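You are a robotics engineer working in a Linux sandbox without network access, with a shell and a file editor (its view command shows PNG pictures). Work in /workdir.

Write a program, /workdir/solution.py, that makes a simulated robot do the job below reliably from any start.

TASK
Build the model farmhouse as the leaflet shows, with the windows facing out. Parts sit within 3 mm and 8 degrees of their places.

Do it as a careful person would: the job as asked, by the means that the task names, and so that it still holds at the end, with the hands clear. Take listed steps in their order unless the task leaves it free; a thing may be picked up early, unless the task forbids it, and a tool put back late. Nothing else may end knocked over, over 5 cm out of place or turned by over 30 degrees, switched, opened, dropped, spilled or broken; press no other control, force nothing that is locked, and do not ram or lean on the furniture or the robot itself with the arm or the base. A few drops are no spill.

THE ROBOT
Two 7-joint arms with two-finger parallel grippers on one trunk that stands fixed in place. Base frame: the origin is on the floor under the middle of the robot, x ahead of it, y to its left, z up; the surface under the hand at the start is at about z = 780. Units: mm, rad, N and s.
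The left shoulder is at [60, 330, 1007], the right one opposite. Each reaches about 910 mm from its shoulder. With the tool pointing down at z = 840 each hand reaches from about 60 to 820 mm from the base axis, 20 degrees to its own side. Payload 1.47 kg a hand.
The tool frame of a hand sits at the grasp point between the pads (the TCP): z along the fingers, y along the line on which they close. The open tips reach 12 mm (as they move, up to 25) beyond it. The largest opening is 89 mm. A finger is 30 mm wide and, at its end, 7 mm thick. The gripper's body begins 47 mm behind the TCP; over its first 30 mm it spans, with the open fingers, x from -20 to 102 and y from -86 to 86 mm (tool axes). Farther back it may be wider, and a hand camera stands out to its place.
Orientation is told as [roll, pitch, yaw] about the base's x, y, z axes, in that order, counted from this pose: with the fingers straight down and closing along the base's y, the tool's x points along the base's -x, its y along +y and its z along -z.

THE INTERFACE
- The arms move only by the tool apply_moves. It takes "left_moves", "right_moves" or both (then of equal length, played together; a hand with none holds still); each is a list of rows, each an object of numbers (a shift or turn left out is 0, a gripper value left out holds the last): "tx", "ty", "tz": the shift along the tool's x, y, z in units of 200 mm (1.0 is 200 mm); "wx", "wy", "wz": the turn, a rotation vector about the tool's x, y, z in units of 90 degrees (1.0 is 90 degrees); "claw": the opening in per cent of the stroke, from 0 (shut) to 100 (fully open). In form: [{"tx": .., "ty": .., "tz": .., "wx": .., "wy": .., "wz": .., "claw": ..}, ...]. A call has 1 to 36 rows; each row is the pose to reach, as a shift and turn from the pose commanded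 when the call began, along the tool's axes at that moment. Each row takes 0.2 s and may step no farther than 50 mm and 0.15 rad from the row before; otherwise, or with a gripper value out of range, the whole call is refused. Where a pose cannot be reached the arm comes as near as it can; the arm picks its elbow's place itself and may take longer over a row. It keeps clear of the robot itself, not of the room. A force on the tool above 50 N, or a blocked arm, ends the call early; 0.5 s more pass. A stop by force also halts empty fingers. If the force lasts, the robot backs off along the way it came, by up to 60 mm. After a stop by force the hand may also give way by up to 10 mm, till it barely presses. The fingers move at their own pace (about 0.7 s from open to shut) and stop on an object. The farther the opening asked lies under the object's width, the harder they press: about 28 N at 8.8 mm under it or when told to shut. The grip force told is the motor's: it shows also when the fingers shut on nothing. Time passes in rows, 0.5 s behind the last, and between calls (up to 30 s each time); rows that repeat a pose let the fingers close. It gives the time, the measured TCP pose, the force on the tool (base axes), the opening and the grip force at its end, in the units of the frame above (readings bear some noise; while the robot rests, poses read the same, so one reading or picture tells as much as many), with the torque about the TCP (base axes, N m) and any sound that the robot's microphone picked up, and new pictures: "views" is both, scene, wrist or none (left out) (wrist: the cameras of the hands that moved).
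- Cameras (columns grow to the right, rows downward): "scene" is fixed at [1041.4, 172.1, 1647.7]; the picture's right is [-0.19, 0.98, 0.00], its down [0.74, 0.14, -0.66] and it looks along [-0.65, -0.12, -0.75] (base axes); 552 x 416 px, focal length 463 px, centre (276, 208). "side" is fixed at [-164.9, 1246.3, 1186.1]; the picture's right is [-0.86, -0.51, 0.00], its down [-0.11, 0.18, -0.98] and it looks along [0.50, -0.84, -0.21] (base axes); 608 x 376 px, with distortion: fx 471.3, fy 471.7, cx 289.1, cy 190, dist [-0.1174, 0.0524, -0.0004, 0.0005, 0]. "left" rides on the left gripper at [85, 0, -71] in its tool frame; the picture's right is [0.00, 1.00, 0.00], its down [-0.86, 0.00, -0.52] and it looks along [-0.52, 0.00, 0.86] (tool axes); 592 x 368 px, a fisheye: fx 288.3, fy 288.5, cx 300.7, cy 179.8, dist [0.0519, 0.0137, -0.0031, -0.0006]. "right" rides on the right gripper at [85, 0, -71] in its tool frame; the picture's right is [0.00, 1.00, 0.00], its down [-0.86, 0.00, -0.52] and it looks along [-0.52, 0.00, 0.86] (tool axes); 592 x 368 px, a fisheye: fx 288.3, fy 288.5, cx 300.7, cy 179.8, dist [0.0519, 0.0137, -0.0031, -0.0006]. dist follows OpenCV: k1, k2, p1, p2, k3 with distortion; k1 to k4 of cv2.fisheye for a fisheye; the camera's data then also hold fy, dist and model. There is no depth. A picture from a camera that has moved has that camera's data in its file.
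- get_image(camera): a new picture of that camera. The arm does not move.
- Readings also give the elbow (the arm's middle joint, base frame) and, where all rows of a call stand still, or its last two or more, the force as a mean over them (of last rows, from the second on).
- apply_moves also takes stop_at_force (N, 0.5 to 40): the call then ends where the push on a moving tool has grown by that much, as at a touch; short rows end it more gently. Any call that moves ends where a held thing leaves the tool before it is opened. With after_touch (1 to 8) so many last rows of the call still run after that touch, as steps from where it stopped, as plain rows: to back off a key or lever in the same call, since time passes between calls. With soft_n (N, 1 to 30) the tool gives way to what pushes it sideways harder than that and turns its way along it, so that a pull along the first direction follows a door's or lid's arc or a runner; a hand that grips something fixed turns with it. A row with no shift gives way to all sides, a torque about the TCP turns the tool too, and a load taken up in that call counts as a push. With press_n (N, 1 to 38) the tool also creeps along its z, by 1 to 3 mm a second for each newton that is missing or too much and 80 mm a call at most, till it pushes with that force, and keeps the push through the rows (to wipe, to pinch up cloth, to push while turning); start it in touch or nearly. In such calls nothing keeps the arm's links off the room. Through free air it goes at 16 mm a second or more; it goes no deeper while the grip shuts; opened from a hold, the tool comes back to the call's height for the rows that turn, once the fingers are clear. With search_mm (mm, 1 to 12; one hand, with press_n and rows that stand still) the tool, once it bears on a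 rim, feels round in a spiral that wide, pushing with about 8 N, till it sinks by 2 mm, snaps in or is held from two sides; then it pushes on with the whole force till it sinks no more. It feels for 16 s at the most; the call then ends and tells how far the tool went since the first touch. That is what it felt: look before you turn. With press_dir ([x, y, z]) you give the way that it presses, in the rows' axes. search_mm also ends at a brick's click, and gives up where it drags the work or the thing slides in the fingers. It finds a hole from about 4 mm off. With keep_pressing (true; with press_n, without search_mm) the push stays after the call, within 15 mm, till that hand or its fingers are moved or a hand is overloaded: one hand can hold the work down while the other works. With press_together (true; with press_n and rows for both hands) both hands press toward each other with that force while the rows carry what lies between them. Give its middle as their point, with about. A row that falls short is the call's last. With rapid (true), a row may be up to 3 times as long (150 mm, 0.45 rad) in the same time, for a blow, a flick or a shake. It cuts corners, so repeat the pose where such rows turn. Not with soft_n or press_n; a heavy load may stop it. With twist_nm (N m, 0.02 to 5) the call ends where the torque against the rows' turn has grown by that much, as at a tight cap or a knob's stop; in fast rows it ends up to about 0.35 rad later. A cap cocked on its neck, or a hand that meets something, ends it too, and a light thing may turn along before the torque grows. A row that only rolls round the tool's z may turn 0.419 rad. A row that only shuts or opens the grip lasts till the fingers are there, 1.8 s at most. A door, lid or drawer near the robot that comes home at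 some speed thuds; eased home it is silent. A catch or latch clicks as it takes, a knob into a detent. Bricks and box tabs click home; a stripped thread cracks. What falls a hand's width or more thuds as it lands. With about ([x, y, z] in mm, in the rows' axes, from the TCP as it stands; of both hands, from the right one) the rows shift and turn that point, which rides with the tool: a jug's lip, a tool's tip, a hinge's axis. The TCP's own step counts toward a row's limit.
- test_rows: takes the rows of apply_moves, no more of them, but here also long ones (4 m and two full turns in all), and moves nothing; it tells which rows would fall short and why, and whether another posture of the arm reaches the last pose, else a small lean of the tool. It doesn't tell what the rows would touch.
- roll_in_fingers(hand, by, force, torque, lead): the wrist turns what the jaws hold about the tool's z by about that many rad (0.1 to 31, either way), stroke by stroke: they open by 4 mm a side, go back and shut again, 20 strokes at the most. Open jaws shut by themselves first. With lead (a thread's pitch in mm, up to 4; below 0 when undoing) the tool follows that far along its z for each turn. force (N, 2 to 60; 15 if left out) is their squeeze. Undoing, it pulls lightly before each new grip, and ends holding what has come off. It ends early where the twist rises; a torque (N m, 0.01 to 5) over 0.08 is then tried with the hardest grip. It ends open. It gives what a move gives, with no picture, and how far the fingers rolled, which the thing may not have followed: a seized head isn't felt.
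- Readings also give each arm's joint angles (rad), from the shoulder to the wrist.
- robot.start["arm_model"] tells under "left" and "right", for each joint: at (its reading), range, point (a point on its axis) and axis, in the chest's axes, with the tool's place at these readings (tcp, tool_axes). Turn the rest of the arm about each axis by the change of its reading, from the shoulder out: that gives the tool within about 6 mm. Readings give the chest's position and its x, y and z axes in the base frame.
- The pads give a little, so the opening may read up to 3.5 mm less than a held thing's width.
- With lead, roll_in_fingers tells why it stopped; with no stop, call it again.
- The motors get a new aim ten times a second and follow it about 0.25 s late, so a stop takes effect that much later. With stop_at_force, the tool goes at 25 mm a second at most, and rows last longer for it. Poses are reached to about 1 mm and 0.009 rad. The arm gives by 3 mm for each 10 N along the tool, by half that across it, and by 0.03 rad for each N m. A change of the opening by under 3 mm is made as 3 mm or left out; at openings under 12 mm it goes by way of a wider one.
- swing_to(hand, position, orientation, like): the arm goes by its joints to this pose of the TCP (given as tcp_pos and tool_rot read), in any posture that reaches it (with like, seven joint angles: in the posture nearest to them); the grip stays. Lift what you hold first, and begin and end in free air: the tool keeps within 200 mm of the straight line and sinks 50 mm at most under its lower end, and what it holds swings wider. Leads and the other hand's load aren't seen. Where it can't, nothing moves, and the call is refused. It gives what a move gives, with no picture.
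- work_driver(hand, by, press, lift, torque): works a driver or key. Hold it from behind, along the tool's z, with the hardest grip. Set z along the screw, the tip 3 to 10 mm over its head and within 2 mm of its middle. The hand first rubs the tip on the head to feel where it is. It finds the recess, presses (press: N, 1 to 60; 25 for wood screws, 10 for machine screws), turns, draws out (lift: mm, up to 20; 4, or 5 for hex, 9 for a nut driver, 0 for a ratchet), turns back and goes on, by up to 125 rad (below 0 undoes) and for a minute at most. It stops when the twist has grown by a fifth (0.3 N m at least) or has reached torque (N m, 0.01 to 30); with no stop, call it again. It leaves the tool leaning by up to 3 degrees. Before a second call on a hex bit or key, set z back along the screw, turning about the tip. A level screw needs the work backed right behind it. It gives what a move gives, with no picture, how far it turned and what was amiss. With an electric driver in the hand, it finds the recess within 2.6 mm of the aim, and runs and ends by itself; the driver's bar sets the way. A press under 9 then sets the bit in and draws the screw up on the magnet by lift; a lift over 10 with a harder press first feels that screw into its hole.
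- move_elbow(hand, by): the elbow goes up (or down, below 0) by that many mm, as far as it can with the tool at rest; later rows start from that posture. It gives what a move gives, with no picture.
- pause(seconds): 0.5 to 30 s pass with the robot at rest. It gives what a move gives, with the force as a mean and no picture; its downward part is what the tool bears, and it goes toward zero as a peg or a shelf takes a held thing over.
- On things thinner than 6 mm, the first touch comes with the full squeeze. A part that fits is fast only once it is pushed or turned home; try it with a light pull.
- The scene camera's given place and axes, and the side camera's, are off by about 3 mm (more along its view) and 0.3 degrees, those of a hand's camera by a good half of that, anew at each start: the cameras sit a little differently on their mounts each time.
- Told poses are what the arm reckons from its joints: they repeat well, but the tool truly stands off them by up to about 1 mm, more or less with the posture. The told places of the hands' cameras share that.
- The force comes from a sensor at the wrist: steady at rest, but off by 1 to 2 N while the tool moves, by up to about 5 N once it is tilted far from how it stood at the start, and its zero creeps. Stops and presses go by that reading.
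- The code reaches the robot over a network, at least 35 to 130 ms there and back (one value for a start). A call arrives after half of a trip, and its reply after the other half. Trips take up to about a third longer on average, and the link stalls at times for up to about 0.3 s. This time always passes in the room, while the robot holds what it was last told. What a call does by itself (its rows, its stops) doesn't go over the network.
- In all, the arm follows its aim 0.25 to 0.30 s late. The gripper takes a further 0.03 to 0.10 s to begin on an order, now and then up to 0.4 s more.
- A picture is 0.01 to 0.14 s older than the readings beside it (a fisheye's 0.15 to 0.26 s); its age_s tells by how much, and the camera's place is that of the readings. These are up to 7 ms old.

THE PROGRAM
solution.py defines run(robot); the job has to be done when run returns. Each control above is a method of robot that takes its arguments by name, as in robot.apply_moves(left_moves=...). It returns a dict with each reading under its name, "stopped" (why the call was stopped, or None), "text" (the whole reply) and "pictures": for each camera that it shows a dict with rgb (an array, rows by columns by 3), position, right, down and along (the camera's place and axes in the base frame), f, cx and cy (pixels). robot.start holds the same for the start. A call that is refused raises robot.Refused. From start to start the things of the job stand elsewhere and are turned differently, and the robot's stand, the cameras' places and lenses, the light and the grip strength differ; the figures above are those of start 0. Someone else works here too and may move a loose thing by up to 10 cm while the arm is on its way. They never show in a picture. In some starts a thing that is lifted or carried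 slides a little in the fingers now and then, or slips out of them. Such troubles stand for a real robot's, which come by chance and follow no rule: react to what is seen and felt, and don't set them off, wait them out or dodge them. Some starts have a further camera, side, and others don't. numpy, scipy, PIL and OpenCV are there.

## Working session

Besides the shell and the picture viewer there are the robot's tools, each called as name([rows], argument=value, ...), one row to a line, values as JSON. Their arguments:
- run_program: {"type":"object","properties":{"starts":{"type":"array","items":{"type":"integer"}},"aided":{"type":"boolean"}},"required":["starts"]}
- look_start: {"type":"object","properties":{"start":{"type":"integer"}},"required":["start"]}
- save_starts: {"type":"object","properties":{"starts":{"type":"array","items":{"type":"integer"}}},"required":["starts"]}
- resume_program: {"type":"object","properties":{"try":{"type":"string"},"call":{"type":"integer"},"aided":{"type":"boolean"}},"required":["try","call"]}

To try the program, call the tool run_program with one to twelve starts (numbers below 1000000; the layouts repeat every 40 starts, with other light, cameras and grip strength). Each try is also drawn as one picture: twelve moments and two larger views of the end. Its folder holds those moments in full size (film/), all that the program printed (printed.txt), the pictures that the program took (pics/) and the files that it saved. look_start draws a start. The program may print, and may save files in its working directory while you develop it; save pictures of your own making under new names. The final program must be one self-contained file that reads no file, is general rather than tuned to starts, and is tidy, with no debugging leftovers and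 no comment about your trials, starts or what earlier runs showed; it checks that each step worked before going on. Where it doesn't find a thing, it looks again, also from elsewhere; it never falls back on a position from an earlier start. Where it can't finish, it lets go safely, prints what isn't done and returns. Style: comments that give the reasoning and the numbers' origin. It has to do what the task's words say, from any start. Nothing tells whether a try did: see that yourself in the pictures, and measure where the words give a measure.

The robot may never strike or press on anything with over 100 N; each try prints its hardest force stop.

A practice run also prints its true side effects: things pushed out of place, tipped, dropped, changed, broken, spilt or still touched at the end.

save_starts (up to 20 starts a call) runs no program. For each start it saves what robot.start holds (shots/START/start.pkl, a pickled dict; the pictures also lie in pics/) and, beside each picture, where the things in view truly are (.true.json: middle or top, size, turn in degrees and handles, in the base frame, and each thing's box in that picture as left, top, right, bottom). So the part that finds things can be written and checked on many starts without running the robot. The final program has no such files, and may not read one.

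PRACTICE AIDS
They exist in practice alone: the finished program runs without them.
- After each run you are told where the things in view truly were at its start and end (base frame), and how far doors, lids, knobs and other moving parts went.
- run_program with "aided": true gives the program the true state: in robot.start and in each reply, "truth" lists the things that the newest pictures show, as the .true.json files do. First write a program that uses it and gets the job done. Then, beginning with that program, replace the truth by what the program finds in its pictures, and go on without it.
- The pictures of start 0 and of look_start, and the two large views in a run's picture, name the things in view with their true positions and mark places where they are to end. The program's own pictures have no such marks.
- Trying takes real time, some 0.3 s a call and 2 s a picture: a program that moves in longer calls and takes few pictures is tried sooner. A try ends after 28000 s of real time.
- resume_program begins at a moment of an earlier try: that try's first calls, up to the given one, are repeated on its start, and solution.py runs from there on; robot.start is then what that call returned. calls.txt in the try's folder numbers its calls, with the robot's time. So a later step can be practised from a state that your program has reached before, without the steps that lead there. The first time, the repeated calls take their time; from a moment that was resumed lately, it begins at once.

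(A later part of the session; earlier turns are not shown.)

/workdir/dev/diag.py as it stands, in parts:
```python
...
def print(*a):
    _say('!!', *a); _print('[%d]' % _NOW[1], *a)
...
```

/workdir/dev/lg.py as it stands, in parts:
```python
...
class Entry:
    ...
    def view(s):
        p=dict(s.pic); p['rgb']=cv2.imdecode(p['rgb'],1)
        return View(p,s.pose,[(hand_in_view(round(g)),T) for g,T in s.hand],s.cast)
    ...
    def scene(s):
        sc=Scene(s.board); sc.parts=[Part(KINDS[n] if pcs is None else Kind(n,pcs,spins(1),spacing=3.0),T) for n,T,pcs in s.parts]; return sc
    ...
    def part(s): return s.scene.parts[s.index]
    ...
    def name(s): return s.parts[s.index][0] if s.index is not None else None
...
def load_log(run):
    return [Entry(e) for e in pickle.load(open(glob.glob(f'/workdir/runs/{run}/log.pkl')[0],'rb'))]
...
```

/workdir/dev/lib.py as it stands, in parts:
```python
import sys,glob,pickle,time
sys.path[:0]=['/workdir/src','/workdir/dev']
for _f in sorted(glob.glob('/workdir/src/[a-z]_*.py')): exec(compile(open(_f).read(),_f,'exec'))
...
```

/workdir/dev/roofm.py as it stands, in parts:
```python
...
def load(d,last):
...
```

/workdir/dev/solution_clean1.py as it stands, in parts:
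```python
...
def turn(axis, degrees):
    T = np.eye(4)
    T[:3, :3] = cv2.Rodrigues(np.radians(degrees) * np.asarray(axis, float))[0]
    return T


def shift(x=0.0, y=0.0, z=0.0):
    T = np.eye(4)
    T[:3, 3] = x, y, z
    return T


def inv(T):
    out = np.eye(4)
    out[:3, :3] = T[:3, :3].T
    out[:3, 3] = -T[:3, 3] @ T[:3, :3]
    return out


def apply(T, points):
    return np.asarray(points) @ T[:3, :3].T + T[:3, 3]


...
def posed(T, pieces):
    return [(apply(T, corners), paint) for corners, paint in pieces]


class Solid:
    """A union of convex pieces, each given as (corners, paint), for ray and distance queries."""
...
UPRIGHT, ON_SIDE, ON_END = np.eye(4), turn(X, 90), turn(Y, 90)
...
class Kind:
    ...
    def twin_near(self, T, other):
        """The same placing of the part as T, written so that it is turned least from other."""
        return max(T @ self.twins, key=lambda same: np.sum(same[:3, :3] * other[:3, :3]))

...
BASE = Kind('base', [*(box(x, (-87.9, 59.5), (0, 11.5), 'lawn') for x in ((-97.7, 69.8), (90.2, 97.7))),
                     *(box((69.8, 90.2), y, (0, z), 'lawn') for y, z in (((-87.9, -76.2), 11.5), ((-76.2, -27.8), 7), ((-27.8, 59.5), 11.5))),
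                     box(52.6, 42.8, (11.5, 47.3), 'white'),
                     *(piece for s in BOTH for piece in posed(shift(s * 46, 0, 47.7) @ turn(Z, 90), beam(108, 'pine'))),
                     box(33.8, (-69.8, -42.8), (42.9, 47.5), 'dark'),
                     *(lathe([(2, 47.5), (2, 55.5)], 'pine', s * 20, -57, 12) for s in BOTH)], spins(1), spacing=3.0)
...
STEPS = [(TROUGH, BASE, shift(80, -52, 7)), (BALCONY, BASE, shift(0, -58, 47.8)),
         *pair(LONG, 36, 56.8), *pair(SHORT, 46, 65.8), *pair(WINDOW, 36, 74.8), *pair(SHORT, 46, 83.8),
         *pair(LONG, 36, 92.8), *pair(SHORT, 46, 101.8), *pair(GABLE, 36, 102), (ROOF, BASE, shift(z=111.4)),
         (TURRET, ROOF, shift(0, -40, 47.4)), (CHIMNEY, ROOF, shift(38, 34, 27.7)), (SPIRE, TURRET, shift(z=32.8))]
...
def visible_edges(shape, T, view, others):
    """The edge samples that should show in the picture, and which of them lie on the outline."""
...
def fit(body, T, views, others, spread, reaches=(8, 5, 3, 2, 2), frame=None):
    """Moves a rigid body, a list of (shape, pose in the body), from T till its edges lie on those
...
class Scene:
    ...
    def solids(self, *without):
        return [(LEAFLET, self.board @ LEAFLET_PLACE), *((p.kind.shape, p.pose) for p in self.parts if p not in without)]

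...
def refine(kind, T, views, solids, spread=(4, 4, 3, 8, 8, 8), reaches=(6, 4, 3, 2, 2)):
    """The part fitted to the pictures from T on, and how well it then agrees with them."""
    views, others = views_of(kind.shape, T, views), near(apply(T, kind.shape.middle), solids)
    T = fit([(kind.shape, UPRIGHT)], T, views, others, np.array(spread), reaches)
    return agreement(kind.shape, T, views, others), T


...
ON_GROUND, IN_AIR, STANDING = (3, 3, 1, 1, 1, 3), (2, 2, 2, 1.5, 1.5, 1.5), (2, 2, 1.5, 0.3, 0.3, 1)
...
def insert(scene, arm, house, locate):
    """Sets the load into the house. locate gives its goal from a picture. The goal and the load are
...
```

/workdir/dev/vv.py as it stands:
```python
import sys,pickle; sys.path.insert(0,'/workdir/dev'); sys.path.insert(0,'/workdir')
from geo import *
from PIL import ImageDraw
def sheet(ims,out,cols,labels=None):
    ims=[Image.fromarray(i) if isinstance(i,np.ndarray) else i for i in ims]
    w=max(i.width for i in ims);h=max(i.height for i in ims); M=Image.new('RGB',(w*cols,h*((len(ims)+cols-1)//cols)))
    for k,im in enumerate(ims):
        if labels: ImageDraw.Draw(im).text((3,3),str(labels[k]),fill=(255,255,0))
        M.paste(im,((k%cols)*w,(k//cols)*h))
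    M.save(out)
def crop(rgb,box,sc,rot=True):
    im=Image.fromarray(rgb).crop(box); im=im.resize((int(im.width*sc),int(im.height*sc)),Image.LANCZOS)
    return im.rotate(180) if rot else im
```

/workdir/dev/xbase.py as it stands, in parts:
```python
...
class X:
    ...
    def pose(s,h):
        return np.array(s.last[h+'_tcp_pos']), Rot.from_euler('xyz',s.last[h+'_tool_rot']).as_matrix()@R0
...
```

```bash
cd /workdir && cat dev/lib.py | head -30; ls -d runs/033* runs/031* runs/032*; cat > dev/drift.py <<'EOF'
import sys; sys.path.insert(0,'/workdir/dev')
from lg import *
def nominal():
    place={BASE:UPRIGHT}; out=[]
    for k,p,T in STEPS:
        place[k]=place[p]@T; out.append((k,place[k]))
    return out
NOM=nominal()
def built(step): 
    return [Solid([pc for k,T in NOM[:step] for pc in posed(T,k.shape.pieces)])] if step else []
def basefit(e,H,extra=()):
    oth=[(s,H) for s in built(e.step)]+list(extra)
    B=fit([(BASE.shape,UPRIGHT)],H,[e.view],oth,np.array(STANDING),(4,3,2,2))
    return B,len(visible_edges(BASE.shape,B,e.view,oth)[0])
def analyse(run):
    L=load_log(run); print(run)
    for step in range(2,20):
        es=[e for e in L if e.step==step]
        seats=[e for e in es if e.what=='seat']
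        if not seats: continue
        s=seats[-1]; t=[e for e in es if e.what=='track' and e.call<seats[0].call-3][-1]
        k,P=NOM[step]
        loose=t.scene.solids(t.part)
        _,H=refine(t.part.kind,t.part.pose,[t.view],loose,STANDING)
        B,n=basefit(t,H,loose)
        d=(inv(B@P)@H@P)[:3,3]@P[:3,:3].T
        eye=apply(inv(H),t.view.eye)-P[:3,3]
        house=[p for p in s.scene.parts if p.kind.name=='house'][0]
        B2,n2=basefit(s,house.pose,s.scene.solids(house))
        G=k.twin_near(s.part.pose,house.pose@P)
        _,T=refine(k,G,[s.view],s.scene.solids(s.part),(2,2,0.3,0.3,0.3,1))
        o=(inv(B2)@T)[:3,3]-P[:3,3]; oh=(inv(house.pose)@T)[:3,3]-P[:3,3]
        eye2=apply(inv(H),s.view.eye)-P[:3,3]
        f=lambda v:' '.join('%5.1f'%x for x in v)
        pk=len([1 for p in PK if p['step']==step])
        print(f'{step:2d} {k.name:12s} ins eye {f(eye[:2]).replace(".0","")} n{n:3d} house-base {f(d)} | pecks {pk} | side eye {f(eye2[:2])} n{n2:3d} part-base {f(o[:2])} part-house {f(oh[:2])}')
for run in sys.argv[1:]:
    PK=pickle.load(open(f'/workdir/runs/{run}/pecks.pkl','rb'))
    analyse(run)
EOF
python dev/drift.py 031_start40 031_start41 031_start42 033_start57
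```

```text
import sys,glob,pickle,time
sys.path[:0]=['/workdir/src','/workdir/dev']
for _f in sorted(glob.glob('/workdir/src/[a-z]_*.py')): exec(compile(open(_f).read(),_f,'exec'))
KIT = [BASE, ROOF, GABLE, GABLE, *[LONG] * 6, *[SHORT] * 6, BALCONY, TROUGH, CHIMNEY, TURRET, SPIRE]
from PIL import Image, ImageDraw
from vv import sheet
def overlay(view,items,others=(),box=None,sc=3,centre=None,half=(80,60),match=False,gain=1.0,rot=True):
    if box is None:
        if centre is None: centre=apply(items[0][1],items[0][0].middle)
        c=view.project(np.array(centre,float)); box=(int(c[0]-half[0]),int(c[1]-half[1]),int(c[0]-half[0])+2*half[0],int(c[1]-half[1])+2*half[1])
    im=Image.fromarray(np.clip(view.rgb*float(gain),0,255).astype(np.uint8)).crop(box); im=im.resize((int(im.width*sc),int(im.height*sc)),Image.BICUBIC); d=ImageDraw.Draw(im)
    for k,(sh,T) in enumerate(items):
        vis=visible_edges(sh,T,view,[o for j,o in enumerate(items) if j!=k]+list(others))
        if len(vis[0])==0: continue
        px=(view.project(apply(T,sh.edge[vis[0]]))+.5-box[:2])*sc
        for (u,v),o in zip(px,vis[1]):
            col=(0,255,255) if o else (255,0,255)
            d.rectangle([u-.5,v-.5,u+.5,v+.5],fill=col) if sc>=2 else d.point([u,v],fill=col)
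    return im.rotate(180) if rot else im
runs/031_start40
runs/031_start41
runs/031_start42
runs/031_start43
runs/031_start44
runs/031_start45
runs/031_start47
runs/031_start48
runs/033_start43
runs/033_start49
runs/033_start52
runs/033_start54
runs/033_start55
runs/033_start56
runs/033_start57
runs/033_start83
031_start40
 2 long beam    ins eye 107.1   1.7 n343 house-base  -0.0   0.1   0.0 | pecks 2 | side eye   1.3 -124.1 n510 part-base  -0.6   0.1 part-house  -0.4  -0.1
 3 long beam    ins eye 105.9   1.3 n276 house-base  -0.2   0.1  -0.2 | pecks 1 | side eye   1.0 -123.6 n315 part-base   0.2  -0.4 part-house   0.3  -0.5
 4 short beam   ins eye   0.6 -84 n382 house-base  -0.3   0.1  -0.1 | pecks 2 | side eye 125.3  -0.3 n357 part-base   0.6   0.1 part-house   0.7   0.1
 5 short beam   ins eye   1.5 -85.9 n292 house-base  -0.0   0.1   0.1 | pecks 2 | side eye -126.3  -2.1 n314 part-base  -1.3   0.9 part-house  -1.1   0.6
 6 window beam  ins eye -42.9  -2.6 n181 house-base  -0.4   0.3   0.1 | pecks 1 | side eye   0.7 -124.3 n392 part-base  -0.6  -0.6 part-house  -0.2  -0.6
 7 window beam  ins eye  99.2   2 n228 house-base  -0.2  -0.1  -0.1 | pecks 1 | side eye   2.1 -124.3 n175 part-base  -0.2   0.1 part-house   0.1   0.2
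 8 short beam   ins eye   0.7 -83.9 n315 house-base  -0.4   0.0   0.1 | pecks 1 | side eye 126.2  -0.9 n260 part-base  -0.2   0.4 part-house  -0.2   0.1
 9 short beam   ins eye  -0.2 -105.5 n235 house-base  -0.3   0.1  -0.3 | pecks 1 | side eye -124.6  -2.4 n308 part-base  -0.6   0.5 part-house  -0.7   0.1
10 long beam    ins eye 105.9   0.1 n196 house-base  -0.1   0.4   0.4 | pecks 1 | side eye   1.8 -124.9 n391 part-base  -0.7  -0.6 part-house  -0.4  -1.0
11 long beam    ins eye 105.4   0.8 n169 house-base  -0.5   0.2  -0.6 | pecks 1 | side eye   2.6 -124.6 n157 part-base  -0.4  -0.2 part-house  -0.4  -0.0
12 short beam   ins eye  -1.3 106 n333 house-base  -0.4   0.9  -0.1 | pecks 1 | side eye 125.3  -0.2 n320 part-base   1.4   0.7 part-house   1.6   0.5
13 short beam   ins eye  -1.4  74.2 n249 house-base  -0.2   0.1  -0.7 | pecks 1 | side eye -124.2   0.3 n297 part-base  -1.0   0.4 part-house  -0.9   0.3
14 gable        ins eye  58.7   1.4 n204 house-base  -0.7  -0.0   0.3 | pecks 1 | side eye   2.5 -124.0 n319 part-base   0.0  -0.9 part-house   0.3  -1.0
15 gable        ins eye  59.4   1.3 n184 house-base  -0.0  -0.2  -0.1 | pecks 1 | side eye   1.2 -124.1 n132 part-base  -0.6  -0.1 part-house  -0.2  -1.4
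16 roof         ins eye  -1.9  84 n146 house-base  -0.0  -0.3   0.1 | pecks 1 | side eye   1.6 -125.9 n199 part-base  -0.9   0.2 part-house  -0.6   0.1
17 turret       ins eye -50.5 -89.9 n251 house-base  -0.5   0.6   0.3 | pecks 3 | side eye -62.9 -108.5 n267 part-base  -1.0   0.6 part-house  -0.4  -0.0
18 chimney      ins eye   0.6 -92.8 n  1 house-base  -0.7  -0.2   0.3 | pecks 1 | side eye   0.2 -127.9 n 14 part-base  -1.3  -1.8 part-house  -0.1  -1.3
19 spire        ins eye  43.9 -74.6 n265 house-base  -0.7   0.9  -0.3 | pecks 1 | side eye  62.2 -109.9 n262 part-base  -0.6  -0.8 part-house  -0.1  -1.2
031_start41
 2 long beam    ins eye -83.9  -1.5 n363 house-base   0.0   0.1  -0.1 | pecks 1 | side eye   0.3 -124.5 n508 part-base   0.4  -0.5 part-house   0.4  -0.6
 3 long beam    ins eye -84.6  -0.7 n255 house-base   0.1  -0.1   0.1 | pecks 2 | side eye  -0.1 -124.5 n299 part-base   0.6  -1.4 part-house   0.4  -1.4
 4 short beam   ins eye   0.1  84.1 n390 house-base   0.1  -0.0  -0.1 | pecks 2 | side eye 123.4   0.3 n352 part-base   1.9  -0.6 part-house   1.9  -0.2
 5 short beam   ins eye  -0.5  82.8 n315 house-base   0.3   0.1   0.7 | pecks 3 | side eye -124.2  -0.6 n319 part-base   0.6  -0.6 part-house   0.5  -0.3
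 6 window beam  ins eye -99.9  -1.7 n259 house-base   0.4  -0.5  -0.6 | pecks 1 | side eye  -0.9 -123.7 n403 part-base   0.2  -0.6 part-house  -0.0  -0.6
 7 window beam  ins eye  69.3   1.4 n145 house-base   0.5  -0.3  -0.4 | pecks 1 | side eye  -0.1 -122.7 n198 part-base  -0.3  -1.6 part-house  -0.5  -1.7
 8 short beam   ins eye  -0.2 -83.3 n291 house-base   0.0   0.2  -0.5 | pecks 2 | side eye 123.3   1.4 n297 part-base   0.1   0.1 part-house   0.6   0.2
 9 short beam   ins eye  -1.8  85.7 n266 house-base  -0.3  -0.1  -0.8 | pecks 1 | side eye -124.6  -0.8 n320 part-base  -0.3  -0.2 part-house  -0.4  -0.1
10 long beam    ins eye -104.5  -0.6 n194 house-base   0.4  -0.0  -0.3 | pecks 1 | side eye   0.9 -124.4 n361 part-base   0.5  -0.2 part-house   0.5  -0.4
11 long beam    ins eye -85.8  -0.5 n177 house-base  -0.2  -0.1   0.2 | pecks 1 | side eye   0.3 -123.7 n164 part-base   0.3   0.0 part-house   0.6  -0.1
12 short beam   ins eye  -0.2  82.8 n278 house-base   0.0   0.4  -0.4 | pecks 1 | side eye 123.7  -1.5 n324 part-base   0.6  -0.5 part-house   0.5  -0.5
13 short beam   ins eye  -0.4 -105.4 n195 house-base   0.2  -0.1  -0.3 | pecks 1 | side eye -124.7  -0.4 n298 part-base  -0.4   0.2 part-house  -0.3   0.2
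14 gable        ins eye -58.4   0.1 n194 house-base   0.3  -0.0  -0.5 | pecks 1 | side eye  -0.2 -123.7 n369 part-base  -0.2   0.4 part-house  -0.2   0.1
15 gable        ins eye -58.4  -1 n162 house-base   0.5  -0.3   0.1 | pecks 1 | side eye   0.4 -125.0 n103 part-base   0.4   0.3 part-house   0.5   0.1
16 roof         ins eye  -0.2 -83.7 n185 house-base  -0.2   0.7  -0.2 | pecks 1 | side eye   0.4 -125.1 n182 part-base  -0.3  -0.2 part-house  -0.3  -0.3
17 turret       ins eye  42.4  74.3 n  0 house-base   0.0  -0.0  -0.0 | pecks 2 | side eye -63.6 -107.8 n282 part-base  -0.2   1.7 part-house  -0.2   1.1
18 chimney      ins eye   0.4  82.8 n238 house-base   0.4  -0.2  -0.6 | pecks 1 | side eye   0.8 -126.0 n  8 part-base   0.3  -0.5 part-house   0.2  -0.5
19 spire        ins eye -42.1 -74.8 n272 house-base  -0.4   0.8   0.2 | pecks 1 | side eye -61.9 -108.9 n279 part-base  -0.4   1.2 part-house  -0.4   0.5
031_start42
 2 long beam    ins eye -86.2  -0.1 n378 house-base  -0.1  -0.3   0.1 | pecks 1 | side eye  -0.3 -126.2 n505 part-base   0.3  -0.6 part-house   0.4  -0.4
 3 long beam    ins eye -86.8   0.6 n264 house-base  -0.1  -0.3   0.5 | pecks 1 | side eye  -1.4 -125.0 n281 part-base   0.5  -0.4 part-house   0.5  -0.1
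 4 short beam   ins eye   0.7  88 n404 house-base   0.2  -0.1  -0.1 | pecks 2 | side eye 126.8  -0.5 n354 part-base   0.7  -0.7 part-house   0.6  -0.4
 5 short beam   ins eye  -0.4  87.7 n326 house-base  -0.0  -0.1  -0.4 | pecks 1 | side eye -126.6   3.3 n353 part-base  -0.2  -0.2 part-house  -0.2   0.1
 6 window beam  ins eye  97.6   1.1 n271 house-base   0.2  -0.2  -0.3 | pecks 1 | side eye   0.8 -122.6 n408 part-base  -0.4  -0.0 part-house  -0.4  -0.0
 7 window beam  ins eye 102   3.2 n226 house-base  -0.2  -0.2  -0.6 | pecks 1 | side eye   0.2 -121.4 n179 part-base  -0.1  -0.0 part-house  -0.2  -0.1
 8 short beam   ins eye   1.6 -81.7 n315 house-base  -0.2   0.5  -0.2 | pecks 1 | side eye 123.6  -1.3 n341 part-base   0.2   0.1 part-house   0.3  -0.0
 9 short beam   ins eye   1.4 -82.8 n290 house-base   0.0   0.5  -0.1 | pecks 1 | side eye -123.3   1.6 n255 part-base  -0.1   0.2 part-house   0.0   0.2
10 long beam    ins eye 102.7   1.9 n190 house-base   0.3   0.1   0.3 | pecks 1 | side eye   1.3 -122.3 n398 part-base  -0.4   0.4 part-house  -0.4   0.1
11 long beam    ins eye -103.7  -2 n160 house-base   0.0  -0.0  -0.3 | pecks 3 | side eye   2.0 -123.7 n177 part-base   0.4  -0.1 part-house   0.3  -0.4
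12 short beam   ins eye   2.7 -82.3 n297 house-base  -0.3   0.4  -0.3 | pecks 1 | side eye 121.8  -1.5 n332 part-base   0.3  -0.5 part-house   0.5  -0.3
13 short beam   ins eye  -0  87.6 n255 house-base   0.1   0.3  -0.7 | pecks 1 | side eye -127.6   1.8 n303 part-base  -0.1   0.5 part-house  -0.7   0.5
14 gable        ins eye -120.9   0.7 n128 house-base  -0.4   0.2   0.4 | pecks 1 | side eye  -2.9 -126.6 n356 part-base   0.7  -0.0 part-house   0.5  -0.3
15 gable        ins eye  80.9   1.7 n175 house-base   0.3   0.0  -1.2 | pecks 1 | side eye  -1.4 -122.2 n110 part-base  -1.0  -0.5 part-house  -0.7  -0.6
16 roof         ins eye  -0.8  86.8 n177 house-base   0.1   0.0   0.1 | pecks 1 | side eye  -2.6 -127.1 n180 part-base   0.6   1.7 part-house   0.4   1.7
17 turret       ins eye -93.5 -53.3 n170 house-base   0.3   0.5  -0.1 | pecks 3 | side eye -111.6 -64.4 n241 part-base  -0.1   0.4 part-house  -0.0  -0.1
18 chimney      ins eye   0.4  91.9 n269 house-base   0.4   0.4  -0.1 | pecks 1 | side eye  -1.6 -126.6 n 15 part-base  -0.6   0.5 part-house  -0.5   0.5
19 spire        ins eye -44.3 -76.9 n281 house-base   0.4   0.8  -0.6 | pecks 1 | side eye -65.2 -109.9 n271 part-base  -0.1   0.3 part-house  -0.2  -0.0
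033_start57
 2 long beam    ins eye  82.2  -0.3 n358 house-base   0.1  -0.0   0.0 | pecks 1 | side eye  -0.3 -120.3 n503 part-base  -0.4   0.0 part-house  -0.2   0.0
 3 long beam    ins eye -103  -0.8 n258 house-base  -0.1  -0.0  -0.0 | pecks 1 | side eye   0.2 -120.2 n294 part-base  -0.4  -0.7 part-house  -0.2  -0.7
 4 short beam   ins eye  -0.6  87.1 n400 house-base  -0.2   0.3   0.1 | pecks 1 | side eye 125.4   1.0 n356 part-base  -0.4   0.2 part-house  -0.5  -0.0
 5 short beam   ins eye  -2.4  86.8 n328 house-base  -0.4   0.1  -0.5 | pecks 1 | side eye -124.5  -2.0 n313 part-base   0.3  -0.1 part-house   0.3  -0.3
 6 window beam  ins eye -70.1  -0.9 n198 house-base  -0.2   0.2   0.3 | pecks 1 | side eye  -0.3 -125.8 n403 part-base   0.5   0.6 part-house   0.7   0.5
 7 window beam  ins eye -120.5   0.3 n180 house-base  -0.1   0.1  -0.3 | pecks 17 | side eye   0.8 -121.9 n202 part-base   0.6  -0.6 part-house   0.6  -0.8
 8 short beam   ins eye  -1.2  84.7 n295 house-base   0.0   0.2  -0.3 | pecks 1 | side eye 124.3   1.2 n334 part-base   0.4   0.7 part-house   0.4   0.6
 9 short beam   ins eye  -0.1  81.7 n254 house-base  -0.3   0.2  -0.9 | pecks 1 | side eye -120.7  -0.3 n308 part-base  -0.0   0.1 part-house  -0.0   0.1
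10 long beam    ins eye  82.4  -0.3 n203 house-base   0.4   0.4   0.1 | pecks 1 | side eye  -0.6 -120.2 n394 part-base   0.8  -0.2 part-house   0.7  -0.2
11 long beam    ins eye -103.1  -0.3 n163 house-base   0.4   0.1  -0.6 | pecks 1 | side eye   0.2 -120.3 n180 part-base   1.3   0.6 part-house   0.7  -0.1
12 short beam   ins eye  -0.4  86.1 n278 house-base   0.2   0.2  -0.6 | pecks 1 | side eye 125.0  -0.0 n323 part-base   0.7  -0.7 part-house   1.0  -0.6
13 short beam   ins eye   0.6  82.2 n256 house-base   0.3   0.2  -0.1 | pecks 1 | side eye -122.1  -0.0 n294 part-base   0.3  -0.3 part-house  -0.1  -0.3
14 gable        ins eye  87.3   1.3 n226 house-base   0.3  -0.2  -0.7 | pecks 1 | side eye   1.0 -124.8 n368 part-base   0.1  -0.7 part-house   0.2  -1.4
15 gable        ins eye -84  -0.1 n214 house-base   0.3   0.1  -0.6 | pecks 1 | side eye  -0.8 -124.8 n158 part-base   0.4   0.9 part-house  -0.4   0.3
16 roof         ins eye  -0.2  79.9 n 92 house-base   0.0  -0.1  -0.1 | pecks 1 | side eye   0.5 -124.9 n191 part-base  -0.2  -0.2 part-house  -0.2  -0.2
17 turret       ins eye -41.9 -73.3 n212 house-base   0.5   0.4  -0.4 | pecks 2 | side eye -62.6 -108.6 n270 part-base  -0.8  -0.8 part-house  -0.7  -1.1
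18 chimney      ins eye -63  -2.2 n  0 house-base   0.0   0.0   0.0 | pecks 2 | side eye 125.7   0.4 n285 part-base  -1.6  -1.6 part-house  -1.6  -0.8
19 spire        ins eye  75  44 n 36 house-base   0.1  -2.3   0.4 | pecks 1 | side eye -109.0 -60.3 n216 part-base  -0.9  -1.2 part-house  -1.1  -0.5ls: cannot access 'runs/032*': No such file or directory
```

```bash
cd /workdir && cat > dev/hist.py <<'EOF'
import sys; sys.path.insert(0,'/workdir/dev')
from roofm import *
d=sys.argv[1]; x,y,yaw=map(float,sys.argv[2:5])
H=shift(x,y,789)@turn(Z,yaw)@shift(0,14,0)
place={BASE:UPRIGHT}; NOM=[]
for k,p,T in STEPS:
    place[k]=place[p]@T; NOM.append((k,place[k]))
views=[v for v in load(d,1000) if np.linalg.norm((v.eye-H[:3,3])[:2])<200]
step=0
f=lambda v:','.join('%4.1f'%x for x in v)
for v in views:
    if int(v.name.split('_')[0])<40: continue
    def others(B,n,skip=None): return [(k.shape,B@T) for i,(k,T) in enumerate(NOM[:n]) if i!=skip]
    B=fit([(BASE.shape,UPRIGHT)],H,[v],others(H,step+1),np.array(STANDING),(4,3,2,2))
    nb=len(visible_edges(BASE.shape,B,v,others(H,step+1))[0])
    if nb<80: continue
    while step<20:
        k,P=NOM[step]
        s,T=refine(k,B@P,[v],others(B,step)+[(BASE.shape,B)],(1.5,1.5,0.3,0.3,0.3,1))
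        if s>0.42 or (step+1<20 and refine(NOM[step+1][0],B@NOM[step+1][1],[v],others(B,step+1),(1.5,1.5,0.3,0.3,0.3,1))[0]>0.5): step+=1
        else: break
    out=''
    for i in range(max(step-4,0),step):
        k,P=NOM[i]
        s,T=refine(k,B@P,[v],others(B,step,i)+[(BASE.shape,B)],(2,2,0.3,0.3,0.3,1))
        if s>0.3: out+=f' [{i:2d} {k.name[:3]} {f((inv(B)@T)[:2,3]-P[:2,3])}]'
    print(f'{v.name:14s} eye {np.round(apply(inv(H),v.eye)).astype(int)!s:17s} base {f((inv(H)@B)[:3,3])} n{nb:3d} |',out)
EOF
python dev/hist.py runs/034_start32 401 -50 -90
```

```text
052_left.png   eye [169 -52 158]     base -0.1, 0.3,-0.3 n443 | 
053_left.png   eye [168 -51 130]     base -0.0, 0.2,-0.2 n309 | 
076_right.png  eye [   2 -139  195]  base  0.3,-0.6,-0.3 n563 |  [ 0 tro -0.7,-0.4]
078_right.png  eye [   3 -143  167]  base  0.4,-0.7,-0.5 n390 |  [ 0 tro -0.8,-0.6]
086_right.png  eye [   1 -181  182]  base  0.2,-0.3,-0.5 n273 |  [ 1 bal -0.0, 0.8]
095_right.png  eye [-82 -38 199]     base -0.3, 1.0, 0.3 n371 |  [ 1 bal -0.2, 0.2]
097_right.png  eye [-83 -36 170]     base -0.1,-0.0,-0.2 n342 |  [ 1 bal -0.2, 0.9]
113_right.png  eye [   3 -159  183]  base  0.3,-0.1,-0.2 n505 |  [ 0 tro -0.7,-0.4] [ 1 bal -0.1, 0.3]
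122_right.png  eye [-103   36  174]  base -0.1,-0.1, 0.0 n354 |  [ 1 bal -0.0, 0.6] [ 2 lon -0.3, 0.4]
124_right.png  eye [-104   36  145]  base  0.2, 0.2, 0.0 n260 |  [ 1 bal -0.1, 0.6] [ 2 lon -0.4, 0.5]
140_right.png  eye [  2 -87 183]     base  0.4,-0.1,-0.3 n306 |  [ 0 tro -0.7, 0.0] [ 1 bal  0.2, 0.9] [ 2 lon -0.3, 0.8] [ 3 lon -0.3, 0.4]
149_right.png  eye [ 47 -81 203]     base  0.3,-0.6,-0.2 n385 |  [ 0 tro -0.6,-0.2] [ 1 bal -0.1, 0.7] [ 2 lon -0.2, 0.7]
150_right.png  eye [ 49 -83 176]     base  0.4,-0.7,-0.2 n395 |  [ 0 tro -0.6,-0.2] [ 1 bal -0.1, 0.6] [ 2 lon -0.3, 0.5]
163_right.png  eye [170   3 191]     base  1.1,-0.0, 0.1 n341 |  [ 1 bal  0.3, 0.4] [ 2 lon -0.1, 0.4] [ 3 lon -0.2, 0.5] [ 4 sho  0.1, 1.1]
165_right.png  eye [-191  -21  147]  base  0.1, 0.2, 0.3 n132 | 
171_right.png  eye [-46  83 204]     base  0.1,-0.1, 0.0 n262 |  [ 1 bal -0.2, 0.4] [ 2 lon -0.2, 0.8] [ 3 lon -0.4, 0.4] [ 4 sho  0.2, 1.0]
172_right.png  eye [-47  84 177]     base  0.1, 0.2, 0.2 n287 |  [ 2 lon -0.3, 0.7] [ 3 lon -0.6, 0.4] [ 4 sho -0.1, 1.3]
185_right.png  eye [-168   -1  191]  base -0.3, 0.1,-0.4 n297 |  [ 2 lon -0.1, 0.1] [ 3 lon -0.0, 0.3] [ 4 sho  0.6, 0.0] [ 5 sho  0.4, 0.1]
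193_right.png  eye [-99 -39 214]     base -0.4,-0.1, 0.0 n242 |  [ 3 lon -0.0, 0.5] [ 5 sho  0.3, 0.2]
195_right.png  eye [-99 -38 188]     base -0.1,-0.2, 0.2 n236 |  [ 3 lon -0.1, 0.6] [ 5 sho  0.3, 0.2]
210_right.png  eye [   1 -159  200]  base  0.1,-0.4,-0.3 n415 |  [ 3 lon  0.3,-0.1] [ 4 sho -0.1,-0.0] [ 5 sho  0.4, 0.2]
221_left.png   eye [105  41 212]     base -0.7, 0.9,-0.1 n285 |  [ 4 sho  0.0, 0.0] [ 6 win  0.4,-0.1]
222_left.png   eye [105  39 187]     base -0.5, 1.1,-0.4 n256 |  [ 4 sho  0.3,-0.2] [ 6 win  0.6,-0.6]
237_left.png   eye [  0 -86 198]     base -0.6,-0.2,-0.4 n212 |  [ 4 sho  0.3, 1.0] [ 5 sho  0.4, 1.4] [ 6 win  0.3, 1.2]
246_left.png   eye [ 46 -84 221]     base -0.1, 0.0,-0.4 n341 |  [ 5 sho  0.3, 1.2] [ 6 win  0.3, 0.9]
247_left.png   eye [ 48 -85 193]     base -0.3, 0.0,-0.5 n306 |  [ 5 sho  0.5, 1.2] [ 6 win  0.2, 0.9]
258_left.png   eye [171   0 208]     base -0.2, 0.9, 0.2 n320 |  [ 5 sho  1.0, 0.0] [ 6 win  0.8, 0.4] [ 7 win  1.0, 0.8] [ 8 sho  0.9, 0.5]
266_left.png   eye [-45 -81 222]     base -0.6,-0.1, 0.1 n309 |  [ 6 win  0.4, 0.9] [ 8 sho  0.4, 0.8]
267_left.png   eye [-44 -83 195]     base -0.5,-0.0,-0.5 n283 |  [ 6 win  0.7, 0.9] [ 8 sho  0.8, 1.0]
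281_left.png   eye [-169    1  209]  base -0.7,-0.3, 0.4 n324 |  [ 6 win -0.5, 1.1] [ 7 win -0.3, 1.0] [ 9 sho  0.1, 1.3]
290_left.png   eye [105 -34 210]     base -0.7, 0.3,-0.1 n194 |  [ 7 win  0.4, 0.6] [ 8 sho  0.3, 0.6] [ 9 sho  1.2, 1.1]
291_left.png   eye [106 -32 181]     base -0.8, 0.5, 0.0 n190 |  [ 7 win  0.6, 0.8] [ 8 sho  0.4, 0.6] [ 9 sho  1.8, 0.8]
310_left.png   eye [   1 -159  220]  base -0.1, 0.2,-0.5 n393 |  [ 7 win  0.1, 0.2]
319_left.png   eye [122  39 207]     base -0.8, 0.9, 0.4 n224 |  [ 8 sho  0.0, 1.3] [10 lon  0.2, 1.7]
320_left.png   eye [120  41 180]     base -1.1, 0.8,-0.1 n209 |  [ 8 sho  0.3, 1.3] [10 lon  0.2, 1.4]
335_left.png   eye [  1 -87 218]     base -0.3,-0.3,-0.2 n195 |  [ 8 sho -1.0, 1.6] [ 9 sho -0.7, 1.9] [10 lon -0.5, 2.1]
343_left.png   eye [ 47 -83 239]     base -0.0,-0.1,-0.2 n313 |  [ 9 sho -0.8, 2.1]
344_left.png   eye [ 46 -82 215]     base -0.0,-0.2,-0.1 n314 |  [ 9 sho -0.6, 1.9]
355_left.png   eye [170   1 228]     base -0.2, 1.1, 0.4 n313 |  [ 9 sho  1.1,-0.0] [10 lon  0.6, 1.2] [11 lon  0.7, 1.0] [12 sho  0.5, 0.9]
367_right.png  eye [-45 -79 242]     base  0.2,-0.5, 0.0 n305 |  [11 lon -0.4, 1.5] [12 sho -0.3, 1.5]
368_right.png  eye [-45 -80 214]     base  0.2,-0.4,-0.2 n307 |  [10 lon -0.2, 1.2] [12 sho -0.2, 1.3]
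382_right.png  eye [-169    0  226]  base -0.1, 0.1,-0.3 n295 |  [10 lon -0.9, 0.6] [11 lon -0.8, 0.7] [12 sho -1.6, 0.0] [13 sho -0.8, 1.0]
391_right.png  eye [-58 -33 276]     base -0.2,-0.1, 0.6 n192 |  [11 lon -0.2, 0.9] [13 sho  0.1, 0.7]
392_right.png  eye [-59 -35 248]     base -0.5,-0.2, 0.1 n176 |  [11 lon -0.1, 1.1] [13 sho  0.4, 1.0]
405_right.png  eye [   1 -157  248]  base  0.2,-0.7,-0.2 n369 |  [11 lon -0.5,-0.3] [12 sho -0.9, 0.2] [13 sho -0.1,-0.2] [14 gab -0.6, 0.8]
416_left.png   eye [  14 -134  169]  base  0.2, 0.4, 0.0 n264 |  [13 sho -0.3, 1.0] [14 gab -0.3, 0.2]
422_left.png   eye [  14 -134  171]  base  0.3, 0.2, 0.0 n272 |  [13 sho -0.2, 0.9] [14 gab -0.3, 0.1]
428_right.png  eye [  66 -166  284]  base -0.3, 0.7, 0.4 n196 |  [11 lon  1.0,-1.1] [13 sho  0.9,-0.2] [14 gab  0.3, 0.1]
430_right.png  eye [ 32 -62 285]     base -0.2,-0.6, 0.1 n267 |  [11 lon  0.3, 1.4] [12 sho -0.5, 1.7] [13 sho -0.1, 1.5] [14 gab -0.5, 1.8]
436_left.png   eye [-91 -62 287]     base -1.1,-0.2, 0.8 n290 |  [12 sho -1.2, 1.6] [13 sho -0.3, 0.9] [14 gab -1.0, 2.2]
443_right.png  eye [-113 -140  149]  base  0.4,-0.2,-0.3 n302 |  [13 sho -0.6, 0.4]
449_right.png  eye [-83  37 254]     base -0.3, 0.3, 0.5 n191 |  [13 sho -0.0, 1.3] [14 gab -0.5, 1.8]
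450_right.png  eye [-83  37 224]     base  0.1,-0.0, 0.1 n181 |  [13 sho -0.4, 1.2] [14 gab -0.4, 1.8]
462_right.png  eye [  1 -85 248]     base  0.2,-0.9,-0.1 n126 |  [12 sho -0.0, 1.6] [13 sho  0.4, 1.9] [14 gab -0.5, 2.1] [15 gab -0.1, 1.5]
472_right.png  eye [ -1  87 263]     base  0.3,-0.6, 0.1 n 95 | 
479_right.png  eye [   3 -121  266]  base  0.4,-0.0,-0.2 n184 |  [16 roo -0.7, 1.4]
484_left.png   eye [168 -22 146]     base -0.5, 0.7,-0.1 n124 | 
499_left.png   eye [  61 -145  304]  base -0.8, 0.6, 0.3 n254 |  [16 roo -0.2, 2.3] [17 tur -0.6, 3.9]
507_left.png   eye [ 36 115 298]     base -1.0, 0.0, 0.5 n187 |  [16 roo -0.0, 2.2]
508_left.png   eye [ 36 120 269]     base -0.5, 0.6, 1.0 n252 |  [16 roo -0.4, 2.2]
521_left.png   eye [163 -94 147]     base  0.1, 1.0, 1.3 n293 | 
527_left.png   eye [  -1 -118  341]  base  0.8, 0.5, 0.8 n201 |  [16 roo -1.0, 1.9]
528_left.png   eye [  -1 -118  316]  base  0.4, 0.4, 1.1 n204 |  [16 roo -0.9, 1.7]
537_left.png   eye [   0 -162  336]  base  0.4, 1.0, 0.8 n215 |  [16 roo -0.9, 1.3] [17 tur -0.8, 2.2] [19 spi -1.4, 2.5]
```

```bash
cd /workdir && (python dev/hist.py runs/035_start37 501 0 -90 | tail -32 > /tmp/h37.txt &  python dev/hist.py runs/035_start39 480 -143 171.5 | tail -36 > /tmp/h39.txt; wait); cat /tmp/h37.txt; echo; cat /tmp/h39.txt
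```

```text
291_left.png   eye [   5 -160  220]  base  0.6,-1.2,-0.3 n392 |  [ 7 win  0.3,-0.4] [ 8 sho  0.0, 0.4] [ 9 sho  0.9,-0.4]
299_left.png   eye [108  38 211]     base  0.9,-0.4, 0.3 n176 |  [ 8 sho  0.5, 1.0] [ 9 sho  0.9, 0.6] [10 lon  0.1, 1.0]
300_left.png   eye [108  40 183]     base  0.9,-0.3, 1.0 n180 |  [ 8 sho  0.3, 1.1] [10 lon -0.1, 1.1]
313_left.png   eye [  4 -88 220]     base  0.5,-0.5,-0.2 n200 |  [ 8 sho  0.0,-0.1] [ 9 sho  0.3,-0.3] [10 lon  0.4, 0.3] [11 lon  0.6,-0.6]
315_left.png   eye [ 107 -157  127]  base  0.4,-0.4,-0.5 n399 |  [ 8 sho -0.1, 0.9] [10 lon  0.2, 1.2]
322_left.png   eye [  50 -106  222]  base  0.8,-0.6,-0.1 n226 |  [ 9 sho  0.2,-0.5] [10 lon  0.2, 0.3] [11 lon  0.3,-0.6]
323_left.png   eye [  49 -106  195]  base  0.9,-0.5, 0.0 n228 |  [ 8 sho  1.3,-0.2] [ 9 sho -0.0,-0.7] [10 lon  0.2, 0.1] [11 lon  0.3,-0.7]
334_left.png   eye [171   2 228]     base  1.3,-0.3,-0.0 n323 |  [ 9 sho  1.3,-0.0] [10 lon  0.9, 0.8] [11 lon  0.9, 0.5] [12 sho -0.1, 0.5]
344_left.png   eye [-52 -30 260]     base  0.5, 0.3, 0.3 n114 |  [ 9 sho  0.3, 0.2] [10 lon  0.5, 0.6] [12 sho -0.3, 0.1]
346_right.png  eye [118 -77 288]     base -1.3,-0.1, 0.2 n156 | 
357_right.png  eye [  21 -147  147]  base -0.5,-0.8,-0.2 n187 | 
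363_right.png  eye [  20 -147  148]  base -0.2,-0.7,-0.4 n188 | 
365_right.png  eye [ -11 -149  147]  base -0.2,-0.9,-0.4 n185 | 
371_right.png  eye [-45  89 235]     base  0.4, 0.1, 0.1 n255 |  [10 lon -0.1, 1.0] [11 lon -0.3, 0.7] [12 sho -1.0, 0.7]
372_right.png  eye [-45  89 212]     base  0.2,-0.3, 0.3 n243 |  [10 lon -0.6, 1.7] [11 lon -0.3, 0.7] [12 sho -1.2, 0.5]
386_right.png  eye [-172    3  225]  base -0.6,-0.1, 0.3 n305 |  [10 lon -0.7, 1.0] [11 lon -1.2, 0.5] [12 sho -1.9, 0.2] [13 sho -1.1, 0.5]
394_right.png  eye [-87 -32 255]     base -0.6,-0.8,-0.0 n252 |  [11 lon -0.4, 0.8] [12 sho -2.0, 0.1] [13 sho -0.4, 0.5]
395_right.png  eye [-87 -34 228]     base -0.3,-0.8,-0.3 n206 |  [11 lon -0.4, 0.8] [12 sho -1.1, 0.3] [13 sho -0.6, 0.5]
407_right.png  eye [  -2 -161  248]  base  0.8,-1.2,-0.7 n387 |  [11 lon -0.4,-0.6] [12 sho -0.6,-0.8] [13 sho  0.0,-0.5] [14 gab  0.0,-0.3]
415_right.png  eye [-60  41 275]     base -1.1,-1.0, 0.3 n171 |  [13 sho  0.1, 1.7] [14 gab  0.3, 1.9]
416_right.png  eye [-61  39 248]     base -1.1,-0.9, 0.4 n158 |  [13 sho  0.2, 1.3] [14 gab  0.5, 1.2]
427_right.png  eye [ -2 -90 247]     base  0.5,-0.8,-0.3 n170 |  [12 sho -0.7, 0.4] [13 sho -0.4, 0.2] [14 gab  0.0, 0.8] [15 gab -0.4, 0.1]
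435_right.png  eye [  1  90 290]     base -0.2,-1.1, 0.1 n 85 | 
436_right.png  eye [ -1  90 264]     base -0.5,-0.7, 0.1 n126 | 
447_right.png  eye [  -3 -124  267]  base  0.1,-0.8, 0.5 n205 |  [16 roo  0.2, 1.0]
455_right.png  eye [   0 -125  310]  base  0.8,-1.0, 0.0 n262 |  [16 roo  0.1, 1.4]
456_right.png  eye [  -2 -125  281]  base  0.7,-0.6,-0.1 n265 |  [16 roo  0.0, 1.3]
466_right.png  eye [  -1 -165  304]  base  1.2,-0.8,-0.2 n341 |  [16 roo -0.5, 0.3]
476_right.png  eye [130  33 307]     base  0.9,-0.8, 0.5 n135 |  [16 roo  0.7, 1.3]
477_right.png  eye [133  33 278]     base  0.6,-0.7, 0.3 n173 |  [16 roo  0.1, 1.0]
490_right.png  eye [166  33 279]     base  1.4,-0.6, 0.5 n286 |  [16 roo  1.0, 1.1] [17 tur  0.2, 1.2] [18 chi  1.9, 0.1]
507_right.png  eye [-108  -98  335]  base  0.8, 1.1, 0.3 n215 |  [16 roo  0.5, 0.9] [17 tur -0.1, 0.8] [19 spi -0.3, 0.7]

268_right.png  eye [-30 -36 179]     base -0.7,-0.2, 0.2 n 93 |  [ 4 sho  0.4,-0.5] [ 6 win  0.0,-0.1]
270_right.png  eye [-115 -157  148]  base  0.0, 0.0,-0.3 n300 |  [ 3 lon -0.1,-0.3] [ 5 sho -0.2,-0.0] [ 6 win -0.4,-0.2]
276_right.png  eye [-99  40 212]     base -0.7, 0.4, 0.5 n235 |  [ 5 sho -0.3,-0.0] [ 6 win -0.2, 0.4]
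277_right.png  eye [-101   40  186]  base -0.7, 0.2, 0.7 n197 |  [ 5 sho  0.1, 0.0] [ 6 win -0.2, 0.4]
291_right.png  eye [  2 162 201]     base -0.6, 0.7, 0.2 n361 |  [ 4 sho -0.1, 0.2] [ 5 sho  0.2, 0.3] [ 6 win -0.0, 1.1]
299_right.png  eye [ 44 -85 222]     base -0.0,-2.4, 0.5 n346 |  [ 5 sho  0.3, 0.2] [ 6 win -0.1, 0.5]
300_right.png  eye [ 42 -85 195]     base  0.1,-0.4, 0.4 n305 |  [ 5 sho  0.3, 0.4] [ 6 win -0.1, 0.9]
313_right.png  eye [168  -4 211]     base  0.7, 0.4, 0.5 n339 |  [ 5 sho  0.9, 0.4] [ 6 win  0.3, 1.1] [ 8 sho -0.2, 1.0]
322_right.png  eye [-50 -83 223]     base  0.4,-0.4, 0.5 n310 |  [ 5 sho -2.4, 0.2] [ 6 win -0.3, 0.8] [ 7 win  0.2, 0.7] [ 8 sho -0.3, 0.8]
323_right.png  eye [-50 -84 195]     base  0.2,-0.5, 0.4 n291 |  [ 6 win -0.0, 1.0] [ 8 sho -0.0, 1.0]
333_right.png  eye [ 76  -3 210]     base  0.2, 0.7, 0.2 n 88 |  [ 6 win  0.1, 0.6] [ 7 win  0.2, 0.6] [ 8 sho -0.6, 0.7] [ 9 sho -0.3,-0.1]
342_right.png  eye [ 83 -35 233]     base  0.9, 1.1, 0.3 n234 |  [ 7 win  0.2, 0.4] [ 8 sho -0.6, 0.5]
343_right.png  eye [ 84 -39 203]     base  0.6, 0.4, 0.2 n198 |  [ 7 win  0.2, 0.5] [ 8 sho -0.4, 0.5]
353_right.png  eye [  3  90 218]     base -0.6, 0.2, 0.4 n257 |  [ 7 win  0.2, 1.4] [ 8 sho -0.7, 1.2] [ 9 sho -0.6, 0.7] [10 lon -1.2, 1.0]
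362_right.png  eye [-60  41 253]     base -1.0,-0.4, 0.7 n163 |  [ 9 sho -0.2, 0.3] [10 lon -0.9, 0.3]
363_right.png  eye [-61  41 227]     base -0.8, 0.1, 0.6 n155 |  [ 9 sho -0.5, 0.4] [10 lon -1.3, 0.4]
375_right.png  eye [  1 162 218]     base -0.3, 1.1, 0.3 n339 |  [ 8 sho -0.7, 0.5] [ 9 sho -0.4, 0.2] [10 lon -0.9, 1.1] [11 lon  0.2, 0.4]
387_left.png   eye [ 47  85 240]     base  0.2,-0.2, 0.6 n276 |  [ 8 sho -2.5, 0.8] [ 9 sho -0.2, 0.6] [10 lon -0.9, 0.6] [11 lon  0.2, 0.7]
388_left.png   eye [ 43  86 213]     base  0.1,-0.0, 0.4 n266 |  [ 9 sho -0.3, 0.5] [10 lon -0.9, 1.0] [11 lon  0.5, 0.7]
402_left.png   eye [171   1 228]     base  0.3, 0.6, 0.3 n322 |  [ 9 sho  0.3, 0.0] [10 lon  0.5, 0.2] [11 lon  0.1,-0.3] [12 sho  0.2,-0.4]
410_left.png   eye [-48  59 261]     base  0.1, 0.7, 0.8 n211 |  [10 lon -1.0, 0.4] [11 lon -1.1,-0.2] [12 sho -0.9,-0.5]
411_left.png   eye [-48  59 234]     base  0.1, 0.8, 0.8 n207 |  [10 lon -0.8, 0.3] [11 lon -0.9,-0.2] [12 sho -0.8,-0.4]
435_right.png  eye [-86 -34 255]     base -0.9,-0.5, 0.5 n242 |  [10 lon -0.3, 2.5] [11 lon -0.4,-0.3] [12 sho -0.0,-0.3] [13 sho -0.6, 0.3]
436_right.png  eye [-87 -33 228]     base -0.8,-0.4, 0.5 n238 |  [11 lon -0.6,-0.3] [12 sho -1.1,-0.6] [13 sho -0.6, 0.3]
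450_right.png  eye [  0  90 246]     base -0.6,-0.0, 0.3 n164 |  [11 lon -0.8, 0.2] [12 sho -1.2, 0.2] [13 sho -1.1, 0.3] [14 gab -1.6,-0.0]
458_right.png  eye [-85  39 256]     base -0.9,-0.1, 0.7 n196 |  [13 sho -1.2, 0.3] [14 gab -1.4, 0.0]
459_right.png  eye [-87  39 227]     base  0.5,-0.4,-0.2 n172 |  [13 sho -1.8, 0.4] [14 gab -2.1,-0.3]
470_right.png  eye [  0 161 248]     base -0.8, 0.5, 0.5 n291 |  [12 sho -1.3, 0.3] [13 sho -0.7, 0.7] [14 gab -1.9, 0.3]
478_right.png  eye [ -1  85 292]     base -0.5, 0.9,-0.0 n280 | 
479_right.png  eye [  1  84 264]     base -0.4, 0.4, 0.2 n279 | 
486_right.png  eye [ -1 123 266]     base  0.0, 0.4, 0.4 n288 |  [16 roo -1.3,-0.6]
488_right.png  eye [ -9 178 126]     base -0.8, 0.7, 0.6 n142 | 
495_right.png  eye [-94 -90 285]     base -0.5,-0.9, 0.5 n158 |  [16 roo -1.3,-1.0]
496_right.png  eye [-95 -90 258]     base -0.3,-0.9, 0.8 n170 |  [16 roo -1.3,-1.1]
541_right.png  eye [ 43 157 281]     base -0.3, 1.1, 0.6 n288 |  [16 roo -0.7,-0.8] [18 chi  0.7,-1.5]
561_right.png  eye [ 103 -107  336]  base  1.6,-0.2, 0.1 n186 |  [16 roo -1.1,-0.9] [18 chi -0.1,-1.6] [19 spi -2.6,-0.5]
```

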